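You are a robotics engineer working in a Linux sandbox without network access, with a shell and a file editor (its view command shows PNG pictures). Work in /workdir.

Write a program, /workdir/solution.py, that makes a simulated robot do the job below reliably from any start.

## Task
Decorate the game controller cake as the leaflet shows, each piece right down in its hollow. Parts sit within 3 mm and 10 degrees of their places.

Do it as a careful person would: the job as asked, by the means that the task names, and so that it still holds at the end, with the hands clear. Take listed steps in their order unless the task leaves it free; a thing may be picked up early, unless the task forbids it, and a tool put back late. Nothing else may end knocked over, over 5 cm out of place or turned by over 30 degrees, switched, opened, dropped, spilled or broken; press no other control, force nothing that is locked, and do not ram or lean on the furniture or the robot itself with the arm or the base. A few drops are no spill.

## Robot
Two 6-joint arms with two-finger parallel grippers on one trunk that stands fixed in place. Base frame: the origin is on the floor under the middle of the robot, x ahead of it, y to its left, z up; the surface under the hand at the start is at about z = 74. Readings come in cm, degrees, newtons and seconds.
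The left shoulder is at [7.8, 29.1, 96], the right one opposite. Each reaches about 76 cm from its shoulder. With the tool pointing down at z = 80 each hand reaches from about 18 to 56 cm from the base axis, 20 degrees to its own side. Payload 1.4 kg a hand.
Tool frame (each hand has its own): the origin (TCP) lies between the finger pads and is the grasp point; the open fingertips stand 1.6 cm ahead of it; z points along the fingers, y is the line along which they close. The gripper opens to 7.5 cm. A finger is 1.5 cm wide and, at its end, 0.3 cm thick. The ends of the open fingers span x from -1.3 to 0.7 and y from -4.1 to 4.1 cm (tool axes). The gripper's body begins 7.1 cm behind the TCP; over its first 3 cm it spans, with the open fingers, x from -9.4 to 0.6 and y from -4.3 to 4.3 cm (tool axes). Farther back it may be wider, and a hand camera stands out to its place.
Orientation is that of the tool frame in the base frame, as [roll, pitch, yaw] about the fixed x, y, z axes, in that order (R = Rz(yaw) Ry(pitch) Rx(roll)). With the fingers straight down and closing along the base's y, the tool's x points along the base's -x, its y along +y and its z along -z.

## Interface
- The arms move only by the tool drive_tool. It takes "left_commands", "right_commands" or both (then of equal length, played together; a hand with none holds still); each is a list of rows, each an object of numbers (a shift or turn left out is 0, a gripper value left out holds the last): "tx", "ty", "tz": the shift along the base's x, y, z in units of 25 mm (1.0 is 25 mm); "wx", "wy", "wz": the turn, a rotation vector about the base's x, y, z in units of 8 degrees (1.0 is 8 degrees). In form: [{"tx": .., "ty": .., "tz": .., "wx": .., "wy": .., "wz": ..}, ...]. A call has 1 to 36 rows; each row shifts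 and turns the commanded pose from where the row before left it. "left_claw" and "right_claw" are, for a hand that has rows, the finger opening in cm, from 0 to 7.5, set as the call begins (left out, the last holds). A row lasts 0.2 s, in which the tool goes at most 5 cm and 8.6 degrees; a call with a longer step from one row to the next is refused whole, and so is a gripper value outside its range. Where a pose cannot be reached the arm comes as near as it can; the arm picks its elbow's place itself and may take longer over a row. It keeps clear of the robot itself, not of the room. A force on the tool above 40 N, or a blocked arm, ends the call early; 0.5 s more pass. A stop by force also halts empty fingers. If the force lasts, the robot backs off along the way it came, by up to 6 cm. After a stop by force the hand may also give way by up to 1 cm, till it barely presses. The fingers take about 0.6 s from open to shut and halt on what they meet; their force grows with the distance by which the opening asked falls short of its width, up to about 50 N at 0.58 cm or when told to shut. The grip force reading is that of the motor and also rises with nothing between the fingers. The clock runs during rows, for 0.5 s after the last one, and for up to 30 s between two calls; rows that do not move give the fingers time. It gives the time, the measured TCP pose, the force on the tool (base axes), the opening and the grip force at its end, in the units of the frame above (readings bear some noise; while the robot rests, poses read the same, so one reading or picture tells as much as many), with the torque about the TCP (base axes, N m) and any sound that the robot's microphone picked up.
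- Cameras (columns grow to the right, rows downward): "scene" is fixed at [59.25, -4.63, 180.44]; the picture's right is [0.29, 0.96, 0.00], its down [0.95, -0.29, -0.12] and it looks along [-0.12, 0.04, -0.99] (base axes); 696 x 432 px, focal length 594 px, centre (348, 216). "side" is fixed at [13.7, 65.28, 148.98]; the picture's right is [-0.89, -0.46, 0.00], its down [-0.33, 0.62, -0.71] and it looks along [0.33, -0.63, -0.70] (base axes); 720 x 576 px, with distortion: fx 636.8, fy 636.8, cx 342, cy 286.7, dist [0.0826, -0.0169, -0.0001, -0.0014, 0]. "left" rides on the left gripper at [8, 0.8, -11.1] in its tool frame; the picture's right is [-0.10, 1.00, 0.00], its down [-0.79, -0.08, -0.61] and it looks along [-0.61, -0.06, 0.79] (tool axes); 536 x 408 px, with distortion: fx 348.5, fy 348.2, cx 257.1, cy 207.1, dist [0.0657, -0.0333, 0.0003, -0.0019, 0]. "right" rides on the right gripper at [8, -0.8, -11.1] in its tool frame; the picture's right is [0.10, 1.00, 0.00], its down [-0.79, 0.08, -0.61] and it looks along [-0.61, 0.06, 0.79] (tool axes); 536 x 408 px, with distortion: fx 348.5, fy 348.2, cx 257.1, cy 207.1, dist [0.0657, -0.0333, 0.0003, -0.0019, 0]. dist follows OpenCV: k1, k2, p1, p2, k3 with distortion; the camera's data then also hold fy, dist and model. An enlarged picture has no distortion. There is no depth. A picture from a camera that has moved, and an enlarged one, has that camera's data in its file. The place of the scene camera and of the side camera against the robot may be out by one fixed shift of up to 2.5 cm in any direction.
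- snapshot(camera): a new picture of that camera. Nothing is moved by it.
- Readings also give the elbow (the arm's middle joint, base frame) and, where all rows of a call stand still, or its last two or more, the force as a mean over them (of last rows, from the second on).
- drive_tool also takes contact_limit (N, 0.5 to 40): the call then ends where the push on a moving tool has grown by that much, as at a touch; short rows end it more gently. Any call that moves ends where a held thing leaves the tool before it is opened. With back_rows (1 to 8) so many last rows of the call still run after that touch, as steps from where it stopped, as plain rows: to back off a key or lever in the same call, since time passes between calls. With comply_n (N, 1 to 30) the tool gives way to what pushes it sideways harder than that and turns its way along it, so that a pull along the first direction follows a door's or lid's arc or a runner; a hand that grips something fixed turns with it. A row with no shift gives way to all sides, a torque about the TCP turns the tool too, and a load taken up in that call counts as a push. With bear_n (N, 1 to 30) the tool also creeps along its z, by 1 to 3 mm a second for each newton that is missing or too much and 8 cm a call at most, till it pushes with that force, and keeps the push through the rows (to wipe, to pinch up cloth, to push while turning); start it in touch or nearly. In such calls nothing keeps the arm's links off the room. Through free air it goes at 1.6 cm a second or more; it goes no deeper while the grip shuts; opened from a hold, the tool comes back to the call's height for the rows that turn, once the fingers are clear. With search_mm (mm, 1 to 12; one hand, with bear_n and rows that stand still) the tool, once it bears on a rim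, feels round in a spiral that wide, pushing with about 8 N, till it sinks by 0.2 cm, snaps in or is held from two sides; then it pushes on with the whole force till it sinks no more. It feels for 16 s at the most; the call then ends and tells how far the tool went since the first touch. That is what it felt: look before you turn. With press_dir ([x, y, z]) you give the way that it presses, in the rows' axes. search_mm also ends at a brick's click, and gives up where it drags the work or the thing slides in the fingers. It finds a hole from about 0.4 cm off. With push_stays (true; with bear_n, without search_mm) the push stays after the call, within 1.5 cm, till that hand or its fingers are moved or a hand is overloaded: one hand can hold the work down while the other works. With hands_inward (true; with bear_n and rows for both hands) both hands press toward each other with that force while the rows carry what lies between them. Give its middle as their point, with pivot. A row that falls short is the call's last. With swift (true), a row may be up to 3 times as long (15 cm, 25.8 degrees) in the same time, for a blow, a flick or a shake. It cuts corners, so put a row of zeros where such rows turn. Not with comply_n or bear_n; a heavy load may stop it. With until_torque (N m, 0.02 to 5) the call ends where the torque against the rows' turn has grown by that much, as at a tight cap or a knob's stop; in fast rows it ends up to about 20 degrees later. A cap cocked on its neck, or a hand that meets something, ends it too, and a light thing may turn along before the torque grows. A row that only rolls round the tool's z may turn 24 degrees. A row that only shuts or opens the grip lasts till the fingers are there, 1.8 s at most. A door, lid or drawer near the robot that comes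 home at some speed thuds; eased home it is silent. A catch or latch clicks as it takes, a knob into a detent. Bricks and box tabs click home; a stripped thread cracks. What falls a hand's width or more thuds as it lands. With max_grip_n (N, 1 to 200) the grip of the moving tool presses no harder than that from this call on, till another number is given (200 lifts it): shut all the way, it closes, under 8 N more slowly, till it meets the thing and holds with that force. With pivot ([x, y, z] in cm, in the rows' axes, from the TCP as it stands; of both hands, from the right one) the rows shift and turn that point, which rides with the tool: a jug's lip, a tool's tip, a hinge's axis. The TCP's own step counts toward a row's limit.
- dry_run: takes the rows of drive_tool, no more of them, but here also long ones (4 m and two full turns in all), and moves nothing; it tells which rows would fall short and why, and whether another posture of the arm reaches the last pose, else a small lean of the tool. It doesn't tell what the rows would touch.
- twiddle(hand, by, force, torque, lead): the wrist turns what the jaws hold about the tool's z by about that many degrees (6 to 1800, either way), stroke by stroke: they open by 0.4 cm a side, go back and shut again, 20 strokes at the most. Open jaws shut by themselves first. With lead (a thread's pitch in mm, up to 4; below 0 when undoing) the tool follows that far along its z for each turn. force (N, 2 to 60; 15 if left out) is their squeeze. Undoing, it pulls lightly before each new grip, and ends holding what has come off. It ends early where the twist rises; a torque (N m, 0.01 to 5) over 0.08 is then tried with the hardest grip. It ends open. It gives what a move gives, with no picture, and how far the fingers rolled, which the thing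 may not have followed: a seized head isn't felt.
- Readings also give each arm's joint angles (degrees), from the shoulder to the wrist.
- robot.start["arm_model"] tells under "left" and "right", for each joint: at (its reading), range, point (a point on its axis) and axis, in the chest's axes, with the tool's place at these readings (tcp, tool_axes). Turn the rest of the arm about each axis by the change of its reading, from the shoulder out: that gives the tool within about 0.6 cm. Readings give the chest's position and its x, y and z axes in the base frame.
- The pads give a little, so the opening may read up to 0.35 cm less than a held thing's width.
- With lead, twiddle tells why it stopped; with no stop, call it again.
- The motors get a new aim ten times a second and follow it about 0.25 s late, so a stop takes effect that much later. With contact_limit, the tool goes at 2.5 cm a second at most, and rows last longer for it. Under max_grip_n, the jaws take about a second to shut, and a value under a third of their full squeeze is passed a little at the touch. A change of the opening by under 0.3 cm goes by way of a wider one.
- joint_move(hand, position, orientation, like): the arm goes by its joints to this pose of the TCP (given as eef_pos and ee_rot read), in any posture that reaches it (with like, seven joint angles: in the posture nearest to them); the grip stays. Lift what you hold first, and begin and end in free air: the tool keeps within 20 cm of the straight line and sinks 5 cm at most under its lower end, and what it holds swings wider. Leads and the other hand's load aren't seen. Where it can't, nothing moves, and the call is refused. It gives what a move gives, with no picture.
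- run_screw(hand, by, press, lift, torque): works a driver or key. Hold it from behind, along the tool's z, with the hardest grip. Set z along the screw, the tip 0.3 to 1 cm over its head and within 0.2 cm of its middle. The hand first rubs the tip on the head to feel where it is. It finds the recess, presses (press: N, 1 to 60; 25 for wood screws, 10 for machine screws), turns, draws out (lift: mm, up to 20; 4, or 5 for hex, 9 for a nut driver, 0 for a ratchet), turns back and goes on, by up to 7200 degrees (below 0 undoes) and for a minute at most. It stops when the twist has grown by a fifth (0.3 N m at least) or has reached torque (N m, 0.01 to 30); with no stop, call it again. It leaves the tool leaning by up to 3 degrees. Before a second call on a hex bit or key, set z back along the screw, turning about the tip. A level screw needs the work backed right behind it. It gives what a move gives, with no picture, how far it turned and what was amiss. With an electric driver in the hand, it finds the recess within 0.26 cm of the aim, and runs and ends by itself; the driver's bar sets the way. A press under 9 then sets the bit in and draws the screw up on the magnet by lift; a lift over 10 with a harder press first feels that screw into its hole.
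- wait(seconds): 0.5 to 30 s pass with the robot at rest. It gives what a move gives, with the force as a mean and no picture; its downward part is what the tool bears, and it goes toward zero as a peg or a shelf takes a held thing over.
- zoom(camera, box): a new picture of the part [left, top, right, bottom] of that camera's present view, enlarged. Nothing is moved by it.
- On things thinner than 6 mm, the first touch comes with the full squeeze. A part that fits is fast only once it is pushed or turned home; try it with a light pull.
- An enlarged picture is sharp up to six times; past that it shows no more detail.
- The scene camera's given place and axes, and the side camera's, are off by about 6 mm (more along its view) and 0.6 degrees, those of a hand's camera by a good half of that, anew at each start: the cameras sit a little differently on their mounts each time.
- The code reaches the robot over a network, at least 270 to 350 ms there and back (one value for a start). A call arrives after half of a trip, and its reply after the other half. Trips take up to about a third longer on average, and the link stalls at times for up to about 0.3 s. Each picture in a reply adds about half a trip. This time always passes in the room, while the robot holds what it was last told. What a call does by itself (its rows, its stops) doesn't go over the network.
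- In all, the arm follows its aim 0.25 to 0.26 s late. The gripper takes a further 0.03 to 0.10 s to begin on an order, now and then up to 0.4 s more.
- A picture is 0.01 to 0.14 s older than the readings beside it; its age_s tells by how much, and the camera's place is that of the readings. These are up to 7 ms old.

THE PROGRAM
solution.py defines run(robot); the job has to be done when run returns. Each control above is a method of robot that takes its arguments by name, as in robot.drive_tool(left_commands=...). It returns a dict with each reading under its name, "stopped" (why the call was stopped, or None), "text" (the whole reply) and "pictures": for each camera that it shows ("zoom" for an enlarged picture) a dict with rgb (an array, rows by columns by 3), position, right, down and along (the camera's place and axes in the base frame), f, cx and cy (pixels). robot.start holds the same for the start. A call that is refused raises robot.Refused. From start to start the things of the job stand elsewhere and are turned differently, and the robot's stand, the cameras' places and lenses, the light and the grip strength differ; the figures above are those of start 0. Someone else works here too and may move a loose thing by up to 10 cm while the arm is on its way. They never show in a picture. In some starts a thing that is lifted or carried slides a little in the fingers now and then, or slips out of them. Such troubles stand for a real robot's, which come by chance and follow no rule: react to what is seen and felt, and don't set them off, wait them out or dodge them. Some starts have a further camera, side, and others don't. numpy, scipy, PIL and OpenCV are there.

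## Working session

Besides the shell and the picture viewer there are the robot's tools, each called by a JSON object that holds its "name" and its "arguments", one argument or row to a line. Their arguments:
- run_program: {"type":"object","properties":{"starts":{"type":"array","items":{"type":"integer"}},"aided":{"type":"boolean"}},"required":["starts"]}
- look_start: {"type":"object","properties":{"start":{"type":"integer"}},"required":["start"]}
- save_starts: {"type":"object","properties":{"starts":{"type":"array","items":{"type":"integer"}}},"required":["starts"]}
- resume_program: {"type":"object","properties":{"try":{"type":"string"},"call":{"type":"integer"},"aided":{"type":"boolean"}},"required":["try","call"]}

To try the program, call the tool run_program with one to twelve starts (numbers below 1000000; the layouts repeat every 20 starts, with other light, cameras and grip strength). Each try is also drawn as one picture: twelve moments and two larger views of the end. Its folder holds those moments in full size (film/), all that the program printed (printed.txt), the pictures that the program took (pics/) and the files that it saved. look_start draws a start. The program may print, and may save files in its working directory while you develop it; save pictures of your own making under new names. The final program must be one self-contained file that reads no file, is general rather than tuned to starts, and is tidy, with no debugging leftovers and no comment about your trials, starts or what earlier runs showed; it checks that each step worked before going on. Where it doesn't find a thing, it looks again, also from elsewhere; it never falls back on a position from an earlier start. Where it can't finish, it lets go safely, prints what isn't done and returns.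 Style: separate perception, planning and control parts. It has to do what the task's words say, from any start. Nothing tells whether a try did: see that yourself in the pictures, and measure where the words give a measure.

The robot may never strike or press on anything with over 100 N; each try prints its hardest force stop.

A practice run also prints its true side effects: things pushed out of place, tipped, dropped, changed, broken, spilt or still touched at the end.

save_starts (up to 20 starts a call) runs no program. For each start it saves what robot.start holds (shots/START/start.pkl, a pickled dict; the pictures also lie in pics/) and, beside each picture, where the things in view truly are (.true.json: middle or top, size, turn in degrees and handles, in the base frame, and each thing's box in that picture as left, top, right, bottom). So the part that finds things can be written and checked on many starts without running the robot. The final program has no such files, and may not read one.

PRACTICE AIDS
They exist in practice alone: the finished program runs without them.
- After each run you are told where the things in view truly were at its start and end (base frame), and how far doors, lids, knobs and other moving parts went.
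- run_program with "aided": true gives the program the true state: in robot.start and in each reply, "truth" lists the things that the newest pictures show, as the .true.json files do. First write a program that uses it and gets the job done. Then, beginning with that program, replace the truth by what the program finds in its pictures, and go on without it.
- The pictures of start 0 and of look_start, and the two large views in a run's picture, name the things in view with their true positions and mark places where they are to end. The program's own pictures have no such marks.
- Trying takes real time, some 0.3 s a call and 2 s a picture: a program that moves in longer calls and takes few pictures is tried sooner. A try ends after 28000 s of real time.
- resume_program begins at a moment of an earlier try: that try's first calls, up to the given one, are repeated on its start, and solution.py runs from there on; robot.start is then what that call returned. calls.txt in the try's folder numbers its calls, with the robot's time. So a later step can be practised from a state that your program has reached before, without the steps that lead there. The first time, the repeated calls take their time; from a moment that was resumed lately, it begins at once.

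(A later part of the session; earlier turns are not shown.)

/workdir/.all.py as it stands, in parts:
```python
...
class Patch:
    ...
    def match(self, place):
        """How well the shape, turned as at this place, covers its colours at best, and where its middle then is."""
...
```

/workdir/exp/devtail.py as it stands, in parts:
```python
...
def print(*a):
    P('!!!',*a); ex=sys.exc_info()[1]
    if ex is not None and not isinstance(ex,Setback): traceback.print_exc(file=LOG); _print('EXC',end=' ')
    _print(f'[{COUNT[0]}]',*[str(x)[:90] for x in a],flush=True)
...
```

```bash
cd /workdir && cat src/h_control.py; cat src/b_models.py
```

```text
# =====================================================================================================================
# Control: driving one arm, its gripper and its camera.
# =====================================================================================================================


class Arm:
    """Drives an arm by its joint angles and makes up for the friction and the slack in its joints.

    A joint stays where it is while its aim is within a band about it, whose middle is off by a sag. So a move is
    aimed at the far edge of the band, and ends with the aim back in the middle. Both are learnt from move to move.
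    """

    BAND = np.array([0.46, 0.35, 0.45, 0.7, 0.89, 0.91]) * DEG  # half widths without a load
    GROWTH = np.array([0, 0.025, 0.019, 0.06, 0, 0]) * DEG  # of these, for each cm that the hand is out from the joint
    SCATTER = np.array([0.12, 0.27, 0.35, 0.27, 0.1, 0.15]) * DEG  # of where a joint stops
    PLAY = np.array([0.17, 0.1, 0.1, 0.1, 0.1, 0.13]) * DEG
    GRIP_FORCE = 22

    def __init__(self, robot, side):
        self.robot, self.side, self.other = robot, side, None
        self.body = Body(side, robot.start)
        self.kinematics = self.body.kinematics
        lens = robot.start["pictures"][side]
        self.picture_size = np.array(lens["rgb"].shape[1::-1])
        self.focal, self.centre = lens["f"], (lens["cx"], lens["cy"])
        self.read = self.aim = self.kinematics.solve(read_pose(robot.start, side))
        self.adrift = True  # whether the aim that the robot holds is known only roughly
        self.slack, self.widening, self.sag = np.zeros((3, 6))
        self.opening = robot.start[side + "_gripper_width"]
        self.piece = self.grasp = self.hold = None  # what it holds, how, and the pose of that in the tool's frame
        self.home = self.stance(18, 5, 24, 5, 5)

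    def stance(self, out, bearing, height, lean, heading):
        """Angles for a tool pose about the arm's base: bearing and heading count outward, height from the table."""
        bearing, heading = np.sign(self.kinematics.base[1]) * np.array([bearing, heading]) * DEG
        position = np.r_[self.kinematics.base[:2], TABLE_LEVEL + height] + out * about(2, bearing) @ EX
        return self.kinematics.solve(pose(about(2, heading) @ about(1, -lean * DEG) @ Kinematics.DOWN, position))

    @property
    def angles(self):
        return self.read - self.slack * self.body.slack()

    @property
    def tool(self):
        return self.body.tool(self.angles)

    def load_points(self):
        return carry(self.hold, self.piece.shape.points) if self.piece else np.zeros((0, 3))

    def parts(self, tool=None):
        """Convex parts of the arm, for leaving it out of the other camera's pictures."""
        tool, joints = self.tool if tool is None else tool, self.kinematics.joints(self.angles)
        ball = rounded_box(np.full(3, 2 * LINK_RADIUS), LINK_RADIUS)
        return ([carry(tool, part) for part in gripper_parts(self.opening) + [CAMERA_BOX]]
                + [np.r_[ball + start, ball + end] for start, end in zip(joints, joints[1:])])

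    def band(self, angles):
        arms = carry(self.kinematics.forward(angles), [HAND_MIDDLE]) - self.kinematics.joints(angles)[:3]
        levers = np.abs(arms @ about(2, angles[0])[:, 0])
        return self.BAND + self.GROWTH * np.r_[0, levers, 0, 0] + self.widening

    def call(self, control, **arguments):
        try:
            return getattr(self.robot, control)(**arguments)
        except self.robot.Refused as refusal:
            raise Setback(f"{control} was refused: {refusal}") from refusal

    def take_in(self, reply, aim):
        """Notes the reply to a move that was to end at this aim."""
        read = self.kinematics.solve(read_pose(reply, self.side))
        self.slack = np.clip(self.slack + (read - self.read) / self.PLAY, -1, 1)
        self.read, self.opening, self.aim = read, reply[self.side + "_gripper_width"], aim
        hindrance = reply["stopped"] or "out of reach" in reply["text"] and "it can go no farther"
        if hindrance:
            self.aim, self.adrift = self.kinematics.limited(self.read), True
        if self.piece and self.opening < self.grasp.widths[0] - 0.7:
            raise Setback(f"the {self.lose().name} slipped out of the fingers")
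        if hindrance:
            raise Setback(f"the {self.side} arm was stopped: {hindrance}")

    def lose(self):
        """Takes the piece as no longer held, and as being somewhere near where it was. Returns it."""
        piece, self.piece = self.piece, None
        piece.pose, piece.sure = self.tool @ self.hold, False
        return piece

    def commands(self, aims):
        """The argument that has the robot go through these joint aims, a row for each."""
        tools = self.kinematics.forward([self.aim, *aims])
        steps = [difference(to, start) / np.repeat([2.5, 8 * DEG], 3) for start, to in zip(tools, tools[1:])]
        rows = [dict(zip(("tx", "ty", "tz", "wx", "wy", "wz"), step.tolist())) for step in steps]
        return {self.side + "_commands": rows}

    def drive(self, aims, **options):
        for first in range(0, len(aims), 36):
            batch = self.kinematics.limited(aims[first:first + 36])
            self.take_in(self.call("drive_tool", **self.commands(batch), **options), batch[-1])

    def can_follow(self, corners):
        """Whether the robot would let the arm go this way."""
        path = path_along(self.aim, corners, 4 * DEG)
        aims = self.kinematics.limited(path[:0:-(1 + len(path) // 36)][::-1])
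        return "fall short" not in self.call("dry_run", **self.commands(aims))["text"]

    def rows_to(self, start, goal, step):
        """Aims from one aim to another, so that the tool goes at most `step` cm and twice as many degrees a row."""
        tools = self.kinematics.forward(np.linspace(start, goal, 9))
        moves = 8 * np.array([difference(to, at) for at, to in zip(tools, tools[1:])])
        size = max(np.linalg.norm(moves[:, :3], axis=1).max(), np.linalg.norm(moves[:, 3:], axis=1).max() / DEG / 2,
                   np.abs(goal - start).max() / DEG / 2)
        return list(np.linspace(start, goal, int(size / step) + 2)[1:])

    def follow(self, corners, step, pause=0, free=True):
        """Moves the joints straight from corner to corner, with so many rows of rest at each.

        The bands are learnt from where the joints stop or creep to, if the move is meant to be free of any touch.
        """
        aims, at, ways = [self.aim], self.angles, np.zeros(6)
        for corner in corners:
            turned = (np.abs(corner - at) > 0.005 * DEG) & (np.sign(corner - at) != ways)
            ways = np.where(turned, np.sign(corner - at), ways)
            if turned.any():
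                aims += self.rows_to(aims[-1], at - self.sag + ways * self.band(at) * np.where(turned, 0.8, 1), 3.5)
            aims += self.rows_to(aims[-1], corner - self.sag + ways * self.band(corner), step)
            aims, at = aims + [aims[-1]] * pause, corner
        self.drive(aims[1:] + [aims[-1]] * (2 - pause) + self.rows_to(aims[-1], at - self.sag, 3.5))
        if free and not self.adrift and self.kinematics.room(at) > 1.5 * DEG:
            lesson = np.clip(self.angles - at, -0.8 * DEG, 0.8 * DEG)
            crept = np.abs(lesson) > 0.35 * DEG
            self.sag = np.clip(self.sag + np.where(ways != 0, 0.2, 0.7 * crept) * lesson, -1.5 * DEG, 1.5 * DEG)
            self.widening = np.clip(self.widening - 0.08 * lesson * ways, -0.3 * DEG, 0.6 * DEG)

    def swing(self, corners):
        """A long move through free air, after which the robot is told its aim anew if that is in doubt."""
        self.follow(corners, 3.0 if self.piece else 3.8, 1)
        if self.adrift or np.abs(self.angles - corners[-1]).max() > 3 * DEG:
            tool = self.kinematics.forward(self.aim)
            turned = Rotation.from_matrix(tool[:3, :3]).as_euler("xyz", degrees=True)
            with suppress(self.robot.Refused):
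                reply = self.robot.joint_move(hand=self.side, position=tool[:3, 3].tolist(),
                                              orientation=turned.tolist(),
                                              like=self.kinematics.to_readings(self.aim).tolist())
                self.take_in(reply, self.aim)
                self.adrift = False
                self.follow(corners[-1:], 1.5)

    def slide(self, tool, step=1.2, free=True):
        """Takes the tool straight to a pose."""
        move = difference(tool, self.tool)
        parts = np.linspace(0, 1, int(np.linalg.norm(move[:3]) / 1.5) + 2)[1:]
        corners = self.body.angles(np.array([nudged(self.tool, part * move) for part in parts]))
        if self.kinematics.room(corners).min() < -1.5 * DEG:
            raise Setback("the place is out of reach")
        self.follow(corners, step, free=free)

    def correction(self, goal, frame, tolerances, loose=()):
        """The joint steps that best bring a frame that rides on the tool to the goal.

        Only those joints are used whose moving is worth their scatter; that of the loose joints doesn't count.
        """
        now, free = self.tool @ frame, np.isin(np.arange(6), loose)
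        miss = difference(goal, now) / tolerances
        slopes = np.array([difference(self.body.tool(self.angles + 1e-3 * way) @ frame, now) for way in np.eye(6)]).T
        slopes, options = slopes / 1e-3 / tolerances[:, None], []
        for chosen in itertools.product((False, True), repeat=6):
            used = np.array(chosen) | free
            damped = np.r_[slopes * used, np.eye(6) / (15 * DEG)]
            step = used * np.linalg.lstsq(damped, np.r_[miss, np.zeros(6)], rcond=None)[0]
            scatter = np.sum((slopes * (used & ~free) * self.SCATTER / 2) ** 2)
            options.append((np.sum((slopes @ step - miss) ** 2) + scatter + 0.7 * np.any(used & ~free), step))
        return min(options, key=lambda option: option[0])[1]

    def trim(self, tool, tolerances):
        """Brings the tool to within tolerances of a pose nearby."""
        for _ in range(2):
            step = self.correction(tool, np.eye(4), tolerances)
            if step.any():
                self.follow([self.angles + 0.85 * step], 1.0, free=False)

    def lever(self):
        """How far the tool sinks for each radian of the shoulder."""
        return np.linalg.norm(self.tool[:2, 3] - self.kinematics.base[:2])

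    def line_up(self, goal, frame, tolerances):
        """Brings a frame that rides on the tool to where a dip lowers it onto the goal. Returns the number of moves."""
        for count in range(7):
            step = self.correction(goal, frame, tolerances, [SHOULDER])
            height = step[SHOULDER] * self.lever()
            step[SHOULDER] = 0 if 0.6 * HOVER < height < 1.6 * HOVER else (height - HOVER) / self.lever()
            if not step.any():
                break
            gain = 1 if abs(step).max() > 1.5 * DEG else 0.85
            self.follow([self.angles + gain * step], 1.0, free=height > 0.4 * HOVER)
        return count

    def dip(self, depth):
        """Lowers the tool, or lifts it, by the shoulder alone, which keeps it on a known arc."""
        self.follow([self.angles + depth / self.lever() * np.eye(6)[SHOULDER]], 0.25, free=False)

    def ease(self):
        """Stops pressing."""
        self.drive(self.rows_to(self.aim, self.angles - self.sag, 1.0))

    def spread(self, opening):
        """Sets the fingers so far apart."""
        self.piece = None
        self.drive([self.aim] * 3, **{self.side + "_claw": float(min(opening, OPEN))})

    def shut(self):
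        self.drive([self.aim] * 6, **{self.side + "_claw": 0.0}, max_grip_n=self.GRIP_FORCE)

    def look(self, point=None, span=None):
        """A whole view, or one that is enlarged about a point so that it is `span` cm high there."""
        size, pixel, zoom = self.picture_size, self.picture_size / 2, 1.0
        if point is not None:
            inner = carry(inverse(self.tool @ self.body.mount), [point])[0]
            pixel = inner[:2] / inner[2] * self.focal + self.centre
            zoom = np.clip(size[1] * inner[2] / self.focal / span, 1, 6)
        half = size / 2 / zoom
        middle = np.clip(pixel, half, size - half)
        box = np.r_[middle - half, middle + half].tolist()
        picture = self.call("zoom", camera=self.side, box=box)["pictures"]["zoom"]
        return View(picture, self.body, np.r_[self.read, self.slack], self.opening, self.other.parts())

# =====================================================================================================================
# Shapes of the pieces, the cake and the gripper, and what the leaflet asks for.
# =====================================================================================================================


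def revolved(profile):
    """Points of a round body about the z axis, from (radius, height) pairs."""
    angles = np.linspace(0, 2 * np.pi, 32, endpoint=False)
    return np.array([(r * np.cos(a), r * np.sin(a), z) for r, z in profile for a in angles])


def rounded_box(size, radius):
    signs = np.array(list(itertools.product((-1, 1), repeat=3)))
    ways = unit(list(itertools.product((0, 1), repeat=3))[1:])
    return (signs[:, None] * (np.array(size) / 2 - radius + radius * ways)).reshape(-1, 3)


def yaws(count):
    return about(2, np.arange(count) * 2 * np.pi / count)


@dataclass
class Pinch:
    """Two opposite faces, or lines, at which fingers can hold a shape; they lie along x and z of the frame."""

    frame: np.ndarray
    width: float
    half: tuple  # half their size along x and z
    cost: float = 0.0


@dataclass(eq=False)
class Shape:
    """A union of convex parts about its middle, with z up when it stands as it should."""

    parts: list
    alike: np.ndarray = field(default_factory=lambda: yaws(1))  # turns that leave it looking the same
    rests: tuple = ()  # its axes that point up when it lies still on a level surface, the upright one first
    pinches: tuple = ()
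    round: bool = False

    def __post_init__(self):
        self.points = np.vstack(self.parts)
        self.size = np.ptp(self.points, axis=0)
        self.radius = np.linalg.norm(self.points, axis=1).max()

    def area(self):
        """About how large its main colour shows from any side."""
        return 1.1 * np.prod(np.ptp(self.parts[0] if self.round else self.points, axis=0)) ** (2 / 3)

    def drop(self, rotation):
        """How far its lowest point is under its middle."""
        return -(rotation[..., 2, :] @ self.points.T).min(-1)


OVER = about(0, np.pi)
ENDWISE = pose(about(0, 90 * DEG))  # pinched by top and bottom, a piece can only be taken to where there is more room
BUTTON = Shape([revolved([(0.87, -0.95), (0.995, -0.79), (0.995, 0.66), (0.76, 0.9), (0, 0.96)])],
               alike=yaws(36), rests=(EZ, EX, -EZ), round=True,
               pinches=(Pinch(pose(position=-0.07 * EZ), 2.0, (0, 0.72)),
                        Pinch(ENDWISE, 1.9, (0.5, 0.5), 1),
                        Pinch(ENDWISE @ pose(OVER), 1.9, (0.5, 0.5), 1)))
BAR = Shape([rounded_box((2.6, 1.2, 1.8), 0.15)],
            alike=np.r_[yaws(2), yaws(2) @ OVER], rests=(EZ, EY, EX),
            pinches=(Pinch(pose(), 1.2, (1.15, 0.75)),
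                     Pinch(pose(about(2, 90 * DEG)), 2.6, (0.45, 0.75)),
                     Pinch(ENDWISE, 1.8, (1.15, 0.45), 1)))
CROSS = Shape([rounded_box((5, 1.7, 1.8), 0.15), rounded_box((1.7, 5, 1.8), 0.15)],
              alike=np.r_[yaws(4), yaws(4) @ OVER], rests=(EZ, EX, unit([1, 1, 0])),
              pinches=(Pinch(pose(), 5.0, (0.7, 0.75)),
                       Pinch(pose(position=1.7 * EX), 1.7, (0.65, 0.75), 2)))
STICK = Shape([revolved([(1.6, 1.2), (1.6, 2.08), (1.3, 2.3), (0, 2.45)]),
               revolved([(0.62, -2.45), (0.7, -2.37), (0.7, 1.2)])],
              alike=yaws(36), rests=(EZ, unit([0.97, 0, 0.24]), -EZ), round=True,
              pinches=(Pinch(pose(position=1.64 * EZ), 3.2, (0, 0.44)),
                       Pinch(pose(position=-0.6 * EZ), 1.4, (0, 1.7), 0.5)))
BOARD = Shape([rounded_box((17, 19, 1), 0.2)])
HOLDER = Shape([rounded_box((11, 3, 1.8), 0.05)])
HOLDER_ON_BOARD = pose(position=(0, 5, 1.4))


@dataclass(eq=False)
class Thing:
    name: str
    shape: Shape
    colours: tuple  # for each part of the shape, the names of the colours that it may show
    pose: np.ndarray = None
    sure: bool = False  # whether the pose is from a close look, with nothing having happened since

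    def parts(self):
        return [carry(self.pose, part) for part in self.shape.parts]


@dataclass(eq=False)
class Hollow:
    """A hollow in the cake's frame: x along the cake toward the buttons, y away from the grips, z = 0 at the top."""

    piece: str
    place: tuple
    depth: float
    rim: np.ndarray  # counterclockwise, about the place

    def seat(self):
        """The pose of its piece when that is right down in it."""
        return pose(position=(*self.place, PIECES[self.piece][0].size[2] / 2 - self.depth))

    def rim_points(self):
        return np.c_[self.rim + self.place, np.zeros(len(self.rim))]


def ring(radius):
    return revolved([(radius, 0)])[:, :2]


def quarters(corners):
    return np.vstack([np.array(corners) @ rotation[:2, :2].T for rotation in yaws(4)])


PIECES = {"cross": (CROSS, ("black", "black")), "bar": (BAR, ("white",)), "stick": (STICK, ("brown", "tan")),
          **{colour + " button": (BUTTON, (colour,)) for colour in ("orange", "pink", "green", "yellow", "red")}}
SLOT = np.array([(1.38, -0.68), (1.38, 0.68), (-1.38, 0.68), (-1.38, -0.68)])
STEPS = [
    [Hollow("cross", (-8.8, 2.5), 0.6, quarters([(2.58, -0.93), (2.58, 0.93), (0.93, 0.93)]))],
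    [Hollow("bar", (x, 3.7), 0.6, SLOT) for x in (-2, 2)],
    [Hollow(colour + " button", place, 0.6, ring(1.08)) for colour, place in
     (("orange", (6.3, 2.5)), ("pink", (8.8, 5)), ("green", (11.3, 2.5)), ("yellow", (8.8, 0)))],
    [Hollow("stick", (x, -2.3), 2.0, ring(0.78)) for x in (-4, 4)],
]
HOLLOWS = [hollow for step in STEPS for hollow in step]

TABLE_LEVEL, CAKE_HEIGHT, TRAY_HEIGHT = 74.0, 6.0, 0.9
CAKE_HALF = np.array([(0, -5.7), (6.5, -6), (7.8, -6.4), (9.9, -8.2), (11.2, -8.5), (12.7, -8.2), (13.8, -7),
                      (14.2, -4.3), (13.6, 2.9), (12.6, 5.7), (11.4, 7), (9.5, 7.9), (7.5, 7.95), (3.5, 6.9)])
CAKE_TOP = np.c_[np.r_[CAKE_HALF, CAKE_HALF[:0:-1] * [-1, 1]], np.zeros(2 * len(CAKE_HALF) - 1)]
CAKE_BODY = np.r_[CAKE_TOP, CAKE_TOP * 1.05 - (CAKE_HEIGHT - TRAY_HEIGHT) * EZ]
TRAY = rounded_box((32, 21, TRAY_HEIGHT), 0) + (TRAY_HEIGHT / 2 - CAKE_HEIGHT) * EZ

# Sections of a finger from the tip back: z, the two ends in x, and its thickness at these two ends.
FINGER = np.array([(1.6, 0.55, -0.6, 0.25, 0.25), (-1.4, 0.6, -3.4, 0.8, 0.8), (-3.5, 0.6, -5.35, 1.75, 1.2),
                   (-4.5, 0.6, -6.85, 2.15, 1.5), (-5.2, 0.6, -9.3, 2.45, 1.5), (-7.4, 0.6, -9.3, 2.7, 2.7)])


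def finger_parts(opening):
    sections = [np.array([(near, 0, z), (far, 0, z), (near, thick, z), (far, thin, z)]) + opening / 2 * EY
                for z, near, far, thick, thin in FINGER]
    return [np.r_[a, b] * [1, side, 1] for a, b in zip(sections, sections[1:]) for side in (-1, 1)]


def gripper_parts(opening):
    """Convex parts of the gripper in the tool's frame: the fingers, the body and the wrist."""
    body = rounded_box((10, 2 * max(4.3, opening / 2 + 2.7), 4.4), 0) + [-4.4, 0, -7.9]
    wrist = rounded_box((10, 7, 12), 1.5) + [-6, 0, -16]
    return finger_parts(opening) + [body, wrist]


def lattice(xs, ys, zs):
    return np.array(list(itertools.product(xs, ys, zs)), float)


def finger_section(z):
    """The two ends of a finger in x, and its thickness there, at these depths."""
    return [np.interp(-z, -FINGER[:, 0], column) for column in FINGER[:, 1:].T]


def gripper_surface():
    """Points all over the shut gripper and its camera, from the fingertips back, and the way each moves on opening."""
    z = np.array([1.6, 1.1, 0.4, -0.5, -1.4, -2.4, -3.5, -4.8])
    near, far, thick, thin = finger_section(z)
    lines = [(near, thick), (far, thin), (near, 0 * z), (far, 0 * z)]
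    finger = np.stack([np.c_[x, y + 1e-6, z] * [1, side, 1] for x, y in lines for side in (-1, 1)], 1).reshape(-1, 3)
    moving = np.r_[finger, lattice((0.6, -4.4, -9.4), (-2.7, 2.7), (-6.5,))]
    fixed = np.r_[lattice(np.linspace(0.6, -9.4, 4), np.linspace(-4.3, 4.3, 4), (-5.7,)),
                  lattice((1.5, -10), (-3, 3), (-10, -16)), lattice((5,), (-1.5, 1.5), (-13,)), CAMERA_BOX]
    return np.r_[moving, fixed], np.r_[np.sign(moving) * EY, 0 * fixed]


def gripper_points(openings, count=None):
    points, ways = GRIPPER_SURFACE
    return points[:count] + np.asarray(openings)[..., None, None] / 2 * ways[:count]


CAMERA_BOX = lattice((-1.1, 1.1), (-1.9, 1.9), (-1.1, 1.1)) @ about(1, 37 * DEG) + [8.65, 0, -11.9]
GRIPPER_SURFACE, TIP_POINTS = gripper_surface(), 24
# Balls that hold the hand, in the tool's frame, and the radius of those that hold the links.
HAND_BALLS = np.array([(-1, 0, -1.5, 4.5), (-4.4, 0, -7, 7), (-3, 0, -14, 7), (8, 0, -12.5, 3.2)])
LINK_RADIUS = 5.5
HAND_MIDDLE = (-3, 0, -12)  # of its weight
BEAM = lattice((0, 18), (-46, 46), (76, 87.5))  # on which the arms stand, with a margin
```

View /workdir/view/a.png

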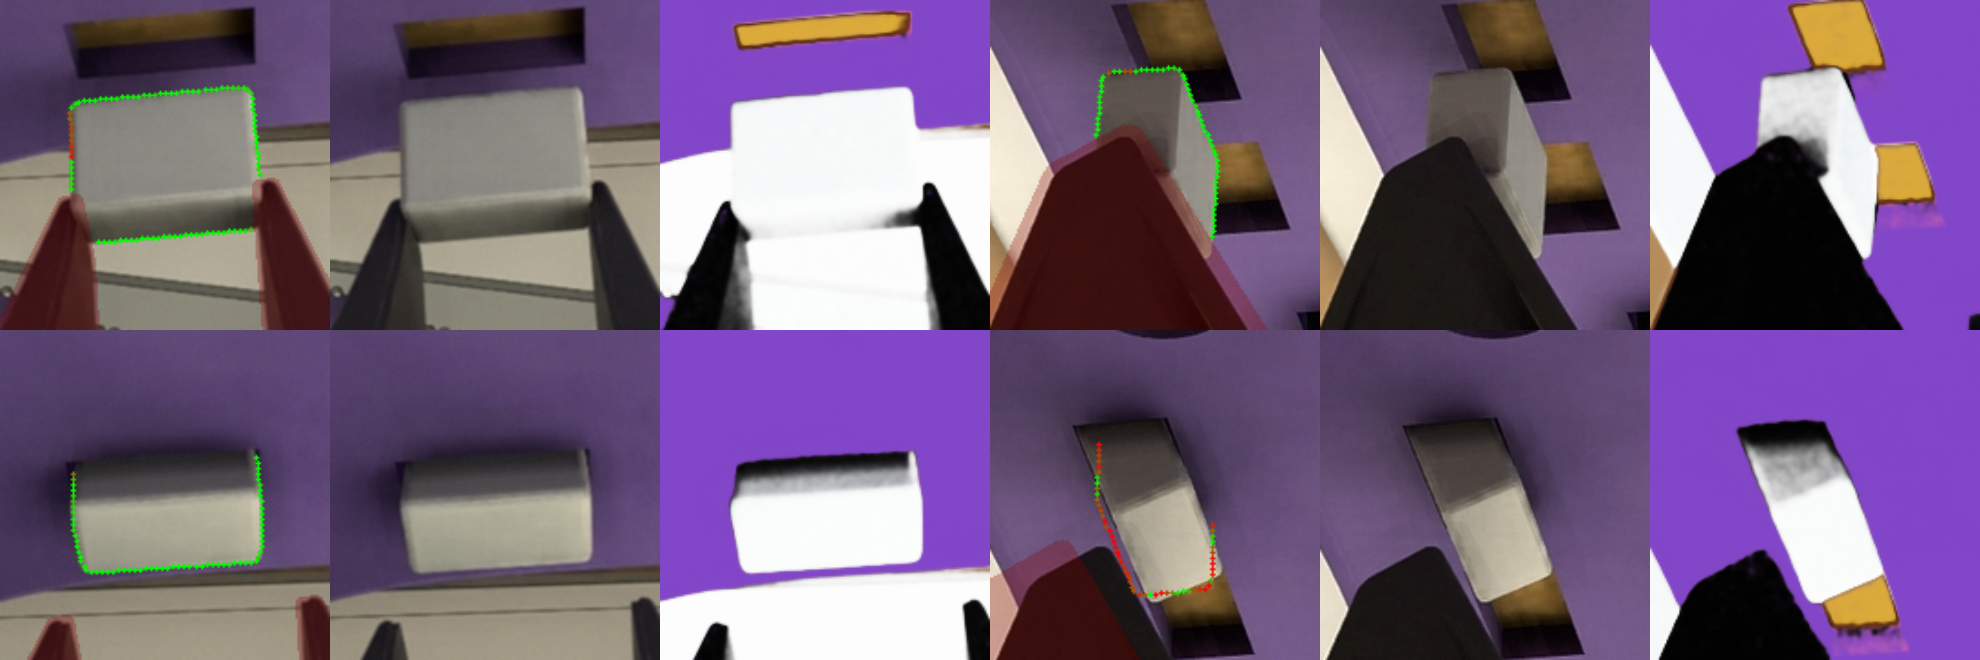

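```bash
cd /workdir && cat > t59.py <<'EOF'
import re,glob,numpy as np
rows=[]
for f in sorted(glob.glob('runs/02[5-9]_*/log.txt')+glob.glob('runs/03*/log.txt')):
    for l in open(f):
        if 'seated?' in l:
            m=re.match(r'\[(\d+)\|\d+\] seated\? ([a-z ]+) \[(.*?)\] \[(.*?)\] \[(.*?)\] (\d+)',l)
            v=[np.array(x.split(),float) for x in m.groups()[2:5]]
            rows.append((f.split('/')[1],int(m[1]),m[2],*v,int(m[6])))
print(len(rows))
for kind in ('cross','bar','button','stick'):
    R=[r for r in rows if kind in r[2]]
    d=np.array([np.linalg.norm(r[3]) for r in R]); s=np.array([r[5].min() for r in R]); z=np.array([r[3][2] for r in R]); a=np.array([np.linalg.norm(r[4][:2]) for r in R])
    print(kind,len(R),'shift',np.percentile(d,[50,90,99,100]).round(2),'z',np.percentile(z,[0,1,50,99,100]).round(2),'minsup',np.percentile(s,[0,1,5,50]).round(2),'tilt',np.percentile(a,[50,90,99,100]).round(1))
    for r in R:
        if np.linalg.norm(r[3])>.15 or r[5].min()<.6 or r[3][2]>.08 or np.linalg.norm(r[4][:2])>4: print('    ',*r)
EOF
python t59.py
```

```text
600
cross 68 shift [0.03 0.07 0.1  0.11] z [-0.05 -0.04 -0.01  0.01  0.01] minsup [0.   0.48 0.76 0.87] tilt [0.3 0.6 0.8 0.9]
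     025_start73 137 cross [ 0.01 -0.    0.  ] [ 0.2  0.  -0.2] [0.86 0.  ] 81
bar 136 shift [0.05 0.11 0.25 0.27] z [-0.02 -0.02  0.01  0.12  0.25] minsup [0.16 0.28 0.7  0.79] tilt [0.3 0.6 2.  2.3]
     025_start75 64 bar [-0.01  0.01  0.12] [ 0.4 -1.6  2.4] [0.87 0.7 ] 94
     026_start68 228 bar [0.04 0.03 0.11] [-0.8 -2.2 -2.4] [0.34 0.16] 59
     026_start68 348 bar [0.02 0.   0.01] [-0.5 -0.3  1.3] [0.27 0.92] 91
     030_start10 75 bar [-0.25  0.01  0.09] [ 0.1 -2.  -0.5] [0.9  0.29] 122
     030_start10 162 bar [-0.22  0.03  0.06] [ 0.2 -0.6  0.3] [0.71 0.74] 50
     030_start20 73 bar [0.03 0.04 0.25] [-1.9  0.1  2. ] [0.79 0.66] 102
button 264 shift [0.04 0.09 0.14 0.17] z [-0.07 -0.04  0.    0.12  0.15] minsup [0.  0.  0.  0.8] tilt [0.2 0.6 1.6 2.3]
     025_start66 149 pink button [-0. -0. -0.] [-0.  0. -0.] [0.74 0.  ] 18
     025_start69 155 yellow button [ 0.01  0.02 -0.  ] [ 0.  -0.2 -0. ] [0.   0.82] 27
     025_start69 155 pink button [ 0.   -0.   -0.03] [0.3 0.2 0. ] [0.   0.84] 27
     025_start69 155 green button [-0.01  0.01 -0.01] [ 0.3  0.2 -0. ] [0.   0.86] 31
     025_start77 161 pink button [ 0.02 -0.02 -0.03] [-0.1 -0.   0. ] [0.78 0.27] 22
     025_start77 161 green button [-0.01 -0.    0.01] [-0.2 -0.1 -0.1] [0.35 0.83] 28
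     025_start77 161 yellow button [-0.01 -0.01  0.02] [-0. -0.  0.] [0.69 0.59] 20
     025_start79 153 green button [ 0.  0. -0.] [ 0.1 -0.3 -0.1] [0.   0.84] 27
     025_start79 153 yellow button [-0.01 -0.01 -0.  ] [ 0.  -0.1 -0. ] [0.48 0.84] 33
     026_start67 205 pink button [ 0.    0.   -0.01] [ 0.1 -0.1 -0. ] [0.76 0.  ] 19
     026_start67 205 yellow button [ 0.   -0.02 -0.01] [-0.1 -0.  -0.1] [0.8  0.58] 28
     027_start63 139 yellow button [-0.07 -0.03 -0.01] [ 0.6  0.6 -0.1] [0.56 0.9 ] 79
     027_start63 181 pink button [-0.   -0.01 -0.01] [-0.   0.1 -0. ] [0.8 0. ] 21
     027_start63 181 green button [-0.01  0.   -0.02] [-0.1  0.1 -0.1] [0.82 0.  ] 24
     027_start64 197 green button [-0.   -0.01 -0.01] [ 0. -0. -0.] [0.   0.69] 11
     027_start68 214 green button [-0.01 -0.01 -0.01] [ 0.2 -0.1 -0. ] [0.   0.83] 26
     028_start65 146 green button [ 0.   -0.   -0.01] [ 0.1 -0.3 -0.1] [0.   0.83] 26
     028_start71 166 pink button [ 0.02 -0.02 -0.  ] [-0.1  0.  -0. ] [0.77 0.54] 24
     028_start71 166 green button [ 0.01 -0.02 -0.02] [-0.   0.1 -0. ] [0.78 0.37] 22
     028_start71 166 yellow button [ 0.03 -0.04 -0.01] [-0.1  0.1  0. ] [0.8  0.58] 27
     028_start72 167 pink button [ 0.    0.   -0.01] [-0.  -0.2  0.1] [0.58 0.81] 29
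     028_start76 197 pink button [ 0.01 -0.02 -0.04] [-0.  0.  0.] [0.81 0.37] 25
     028_start76 197 green button [-0.   -0.01 -0.  ] [-0.3  0.3 -0. ] [0.81 0.  ] 23
     028_start78 179 pink button [0.01 0.   0.  ] [-0.1  0.  -0. ] [0.73 0.  ] 18
     029_start82 175 pink button [ 0.02 -0.   -0.02] [0.1 0.  0. ] [0.77 0.49] 23
     029_start83 146 pink button [ 0.02 -0.03 -0.03] [-0.   0.1 -0. ] [0.8  0.58] 28
     029_start83 146 green button [-0.   -0.02 -0.02] [-0.  0. -0.] [0.82 0.54] 31
     029_start84 158 pink button [-0.01 -0.02 -0.  ] [-0.1  0.2  0. ] [0.8 0. ] 21
     029_start84 158 green button [-0.01 -0.   -0.01] [-0.  -0.2  0. ] [0.82 0.  ] 24
     029_start87 166 pink button [-0.    0.   -0.02] [-0.2  0.  -0. ] [0.74 0.  ] 19
     029_start87 166 green button [-0.01 -0.02 -0.  ] [-0.1  0.   0. ] [0.79 0.  ] 20
     029_start87 166 yellow button [ 0.01 -0.02  0.01] [ 0.1 -0.2  0.1] [0.8 0. ] 21
     029_start88 163 green button [-0.01 -0.01  0.  ] [-0.  -0.1  0. ] [0.5  0.83] 31
     030_start10 127 orange button [-0.06 -0.03  0.1 ] [ 1.6  0.5 -0.3] [0.9  0.91] 112
     030_start10 162 orange button [-0.01  0.    0.12] [-0.5 -0.2  0. ] [0.77 0.78] 46
     030_start10 291 orange button [ 0.01 -0.01  0.11] [-0.2 -0.1  0.1] [0.77 0.79] 46
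     030_start20 138 yellow button [0.1  0.06 0.12] [ 2.3 -0.3  0.4] [0.88 0.91] 115
     030_start20 162 pink button [-0.02  0.   -0.02] [ 0. -0.  0.] [0.72 0.  ] 19
     030_start20 162 yellow button [-0.01 -0.03  0.15] [-0.  -0.1 -0. ] [0.81 0.54] 30
     030_start3 110 pink button [-0.07  0.05  0.12] [-0.2  1.2 -0.2] [0.93 0.67] 103
     030_start3 121 yellow button [ 0.07  0.01 -0.  ] [0.4 0.4 0.1] [0.53 0.9 ] 73
     030_start8 111 pink button [-0.04 -0.02  0.11] [ 0.1  0.6 -0.3] [0.85 0.87] 86
     030_start8 186 pink button [ 0.05 -0.03  0.07] [-0.2  0.   0.1] [0.76 0.  ] 21
     030_start8 186 green button [0. 0. 0.] [0. 0. 0.] [0. 0.] 0
     030_start8 190 pink button [ 0.06 -0.03  0.09] [ 0.1 -0.1  0. ] [0.8 0. ] 21
     030_start8 190 yellow button [ 0.1  -0.08 -0.05] [-0.1  0.1  0. ] [0.58 0.55] 15
     030_start8 190 green button [-0.02  0.02 -0.  ] [-0.1 -0.1 -0. ] [0.   0.83] 26
stick 132 shift [0.11 0.17 0.2  0.25] z [-0.12 -0.04  0.09  0.17  0.19] minsup [0.38 0.4  0.57 0.76] tilt [1.3 2.6 3.  3.1]
     025_start66 138 stick [ 0.06 -0.02  0.09] [0.8 0.4 0. ] [0.81 0.84] 162
     025_start66 147 stick [ 0.05 -0.06  0.13] [-0.1  0.2  0.6] [0.88 0.76] 135
     025_start69 144 stick [ 0.01 -0.01  0.13] [-1.5  0.   0.2] [0.93 0.84] 176
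     025_start69 153 stick [-0.   -0.04  0.14] [0.  0.3 0.2] [0.91 0.79] 150
     025_start69 155 stick [-0.03  0.04  0.09] [-0.7  0.8 -0. ] [0.83 0.83] 93
     025_start73 124 stick [ 0.02 -0.02  0.12] [ 0.8  0.4 -0.4] [0.74 0.84] 150
     025_start73 135 stick [-0.06  0.05  0.17] [ 0.1 -0.3  0.5] [0.87 0.73] 129
     025_start73 137 stick [-0.01  0.    0.09] [1.4 0.9 0.2] [0.84 0.8 ] 92
     025_start75 132 stick [-0.04 -0.09 -0.12] [0.3 1.1 0. ] [0.61 0.94] 126
     025_start77 150 stick [-0.04  0.    0.19] [ 0.1  0.  -0.2] [0.82 0.75] 137
     025_start77 159 stick [ 0.04 -0.02  0.1 ] [ 0.7  0.6 -0.5] [0.86 0.68] 139
     025_start79 142 stick [-0.08  0.01  0.13] [ 0.1  0.5 -0.3] [0.92 0.38] 111
     025_start79 151 stick [0.03 0.01 0.16] [ 0.8 -0.5  0.3] [0.88 0.72] 118
     026_start61 151 stick [ 0.09 -0.03  0.14] [-0.   0.1 -0.1] [0.83 0.71] 148
     026_start61 160 stick [ 0.06 -0.05  0.04] [0.7 1.3 0.3] [0.84 0.46] 122
     026_start67 181 stick [-0.01  0.01  0.15] [0.5 0.4 0.4] [0.91 0.76] 138
     026_start67 203 stick [0.03 0.09 0.15] [0.3 0.5 0.2] [0.72 0.93] 153
     026_start70 142 stick [ 0.05 -0.03  0.13] [ 0.3  0.8 -0.3] [0.84 0.82] 122
     026_start70 156 stick [-0.07  0.06  0.11] [ 1.4 -0.9 -0.5] [0.84 0.57] 139
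     027_start60 174 stick [-0.07  0.01  0.16] [-0.1 -0.   1. ] [0.91 0.74] 134
     027_start60 203 stick [-0.04  0.08  0.11] [-0.3  2.2  0.4] [0.8  0.73] 111
     027_start62 172 stick [0.04 0.02 0.14] [ 0.4  0.1 -0.3] [0.89 0.7 ] 124
     027_start62 181 stick [ 0.07 -0.06  0.1 ] [0.6 0.6 0.5] [0.9  0.73] 145
     027_start63 162 stick [-0.08  0.03  0.17] [ 0.4  0.1 -0.7] [0.85 0.75] 141
     027_start63 181 stick [-0.05  0.06  0.09] [0.2 1.2 0.4] [0.82 0.82] 117
     027_start64 186 stick [-0.04 -0.23  0.08] [0.2 0.4 0.1] [0.88 0.39] 116
     027_start64 195 stick [-0.08  0.09  0.13] [0.3 0.5 0.2] [0.88 0.64] 127
     027_start68 196 stick [ 0.02 -0.03  0.1 ] [0.  1.4 0.4] [0.86 0.67] 140
     027_start68 212 stick [-0.06  0.01  0.16] [ 0.4  0.4 -0.1] [0.85 0.69] 123
     028_start65 135 stick [-0.05  0.02  0.07] [ 1.   1.3 -0. ] [0.9  0.53] 119
     028_start65 144 stick [-0.03  0.07  0.13] [0.1 0.2 0.1] [0.89 0.82] 112
     028_start65 146 stick [-0.01 -0.06  0.09] [-1.9  1.1  0.1] [0.83 0.8 ] 110
     028_start71 153 stick [-0.01  0.05  0.14] [-0.1  0.4 -0.9] [0.87 0.75] 146
     028_start71 164 stick [0.07 0.05 0.14] [0.3 0.3 0.9] [0.79 0.83] 155
     028_start72 156 stick [ 0.06 -0.    0.14] [ 0.   0.4 -0.1] [0.85 0.63] 149
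     028_start72 165 stick [0.04 0.01 0.11] [ 0.2  0.9 -0.1] [0.78 0.89] 148
     028_start74 139 stick [-0.09 -0.01  0.16] [-0.3  0.   0.8] [0.89 0.8 ] 154
     028_start74 150 stick [-0.06 -0.01  0.11] [ 0.5  0.8 -0.4] [0.92 0.78] 128
     028_start76 184 stick [-0.03  0.06  0.17] [ 0.6  0.  -0.2] [0.9  0.78] 110
     028_start76 195 stick [ 0.03 -0.06  0.11] [0.  1.  0.3] [0.92 0.75] 122
     028_start78 166 stick [-0.07 -0.04  0.11] [ 1.   0.1 -0.4] [0.78 0.85] 161
     028_start78 177 stick [ 0.04 -0.02  0.1 ] [0.6 0.6 0.3] [0.89 0.7 ] 151
     028_start78 179 stick [-0.02 -0.02  0.1 ] [ 0.   1.6 -0.2] [0.77 0.76] 107
     028_start81 143 stick [-0.05  0.06  0.14] [-0.1  0.3 -0.1] [0.86 0.78] 152
     028_start81 152 stick [ 0.06 -0.02  0.15] [ 0.1 -0.  -0.1] [0.87 0.79] 138
     028_start81 154 stick [-0.   -0.01  0.09] [ 0.1  1.3 -0.1] [0.84 0.82] 98
     028_start81 154 stick [-0.02 -0.03  0.09] [-0.6  1.4 -0.1] [0.85 0.81] 95
     029_start80 149 stick [ 0.06 -0.11  0.16] [-0.4 -0.  -0.6] [0.89 0.76] 147
     029_start80 158 stick [ 0.04 -0.03  0.14] [-0.1  0.8  0. ] [0.9  0.68] 129
     029_start82 162 stick [-0.07  0.01  0.14] [0.2 0.7 0.1] [0.89 0.67] 139
     029_start82 173 stick [-0.05 -0.02  0.15] [-0.1  0.2 -0.3] [0.91 0.7 ] 142
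     029_start83 133 stick [ 0.02 -0.06  0.17] [-0.1 -0.1  0.3] [0.88 0.72] 156
     029_start83 144 stick [0.06 0.03 0.14] [ 0.1 -0.  -0.5] [0.9  0.72] 153
     029_start83 146 stick [-0.02  0.06  0.09] [0.  1.5 0.5] [0.84 0.81] 102
     029_start83 146 stick [-0.04  0.01  0.1 ] [0.2 1.  0.1] [0.86 0.83] 115
     029_start84 147 stick [ 0.03 -0.07  0.13] [-0.2 -0.3  0.3] [0.8  0.78] 133
     029_start84 156 stick [ 0.07 -0.04  0.13] [-0.1  0.3  1. ] [0.89 0.78] 149
     029_start87 155 stick [0.06 0.01 0.15] [0.4 0.1 1. ] [0.91 0.66] 126
     029_start87 164 stick [ 0.07 -0.04  0.15] [ 0.1 -0.3 -0.3] [0.88 0.73] 127
     029_start88 148 stick [-0.05  0.01  0.13] [0.3 0.5 0.3] [0.88 0.46] 108
     029_start88 161 stick [-0.04  0.15  0.09] [ 0.3 -0.2 -0.6] [0.81 0.81] 143
     029_start90 141 stick [ 0.04 -0.07  0.15] [-0.   0.1  0.6] [0.92 0.8 ] 130
     029_start90 150 stick [ 0.04 -0.06  0.1 ] [ 0.9  1.1 -0.4] [0.88 0.42] 108
     030_start10 149 stick [-0.03  0.08  0.11] [0.4 0.9 0.4] [0.89 0.82] 121
     030_start10 291 stick [-0.04  0.02  0.11] [0.8 2.  0.5] [0.83 0.79] 107
     030_start20 149 stick [-0.02 -0.    0.1 ] [0.7 0.8 0. ] [0.89 0.57] 108
     030_start20 160 stick [-0.07  0.02  0.14] [0.5 0.7 0.2] [0.92 0.6 ] 126
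     030_start3 139 stick [ 0.06 -0.07  0.14] [-0.5  0.  -0.1] [0.88 0.7 ] 145
     030_start3 148 stick [0.07 0.01 0.12] [-0.1  0.3  0.7] [0.91 0.79] 123
     030_start3 150 stick [-0.01  0.02  0.09] [-0.7  1.8  0. ] [0.83 0.82] 97
     030_start3 150 stick [-0.04  0.    0.1 ] [-0.1  1.2  0.3] [0.86 0.86] 115
     030_start8 173 stick [-0.03  0.01  0.1 ] [ 0.2  1.5 -0.2] [0.89 0.66] 128
     030_start8 184 stick [ 0.02 -0.06  0.11] [0.6 1.1 0.6] [0.86 0.81] 129
     030_start8 186 stick [-0.05  0.01  0.09] [-0.   2.6  0.2] [0.79 0.8 ] 113
```

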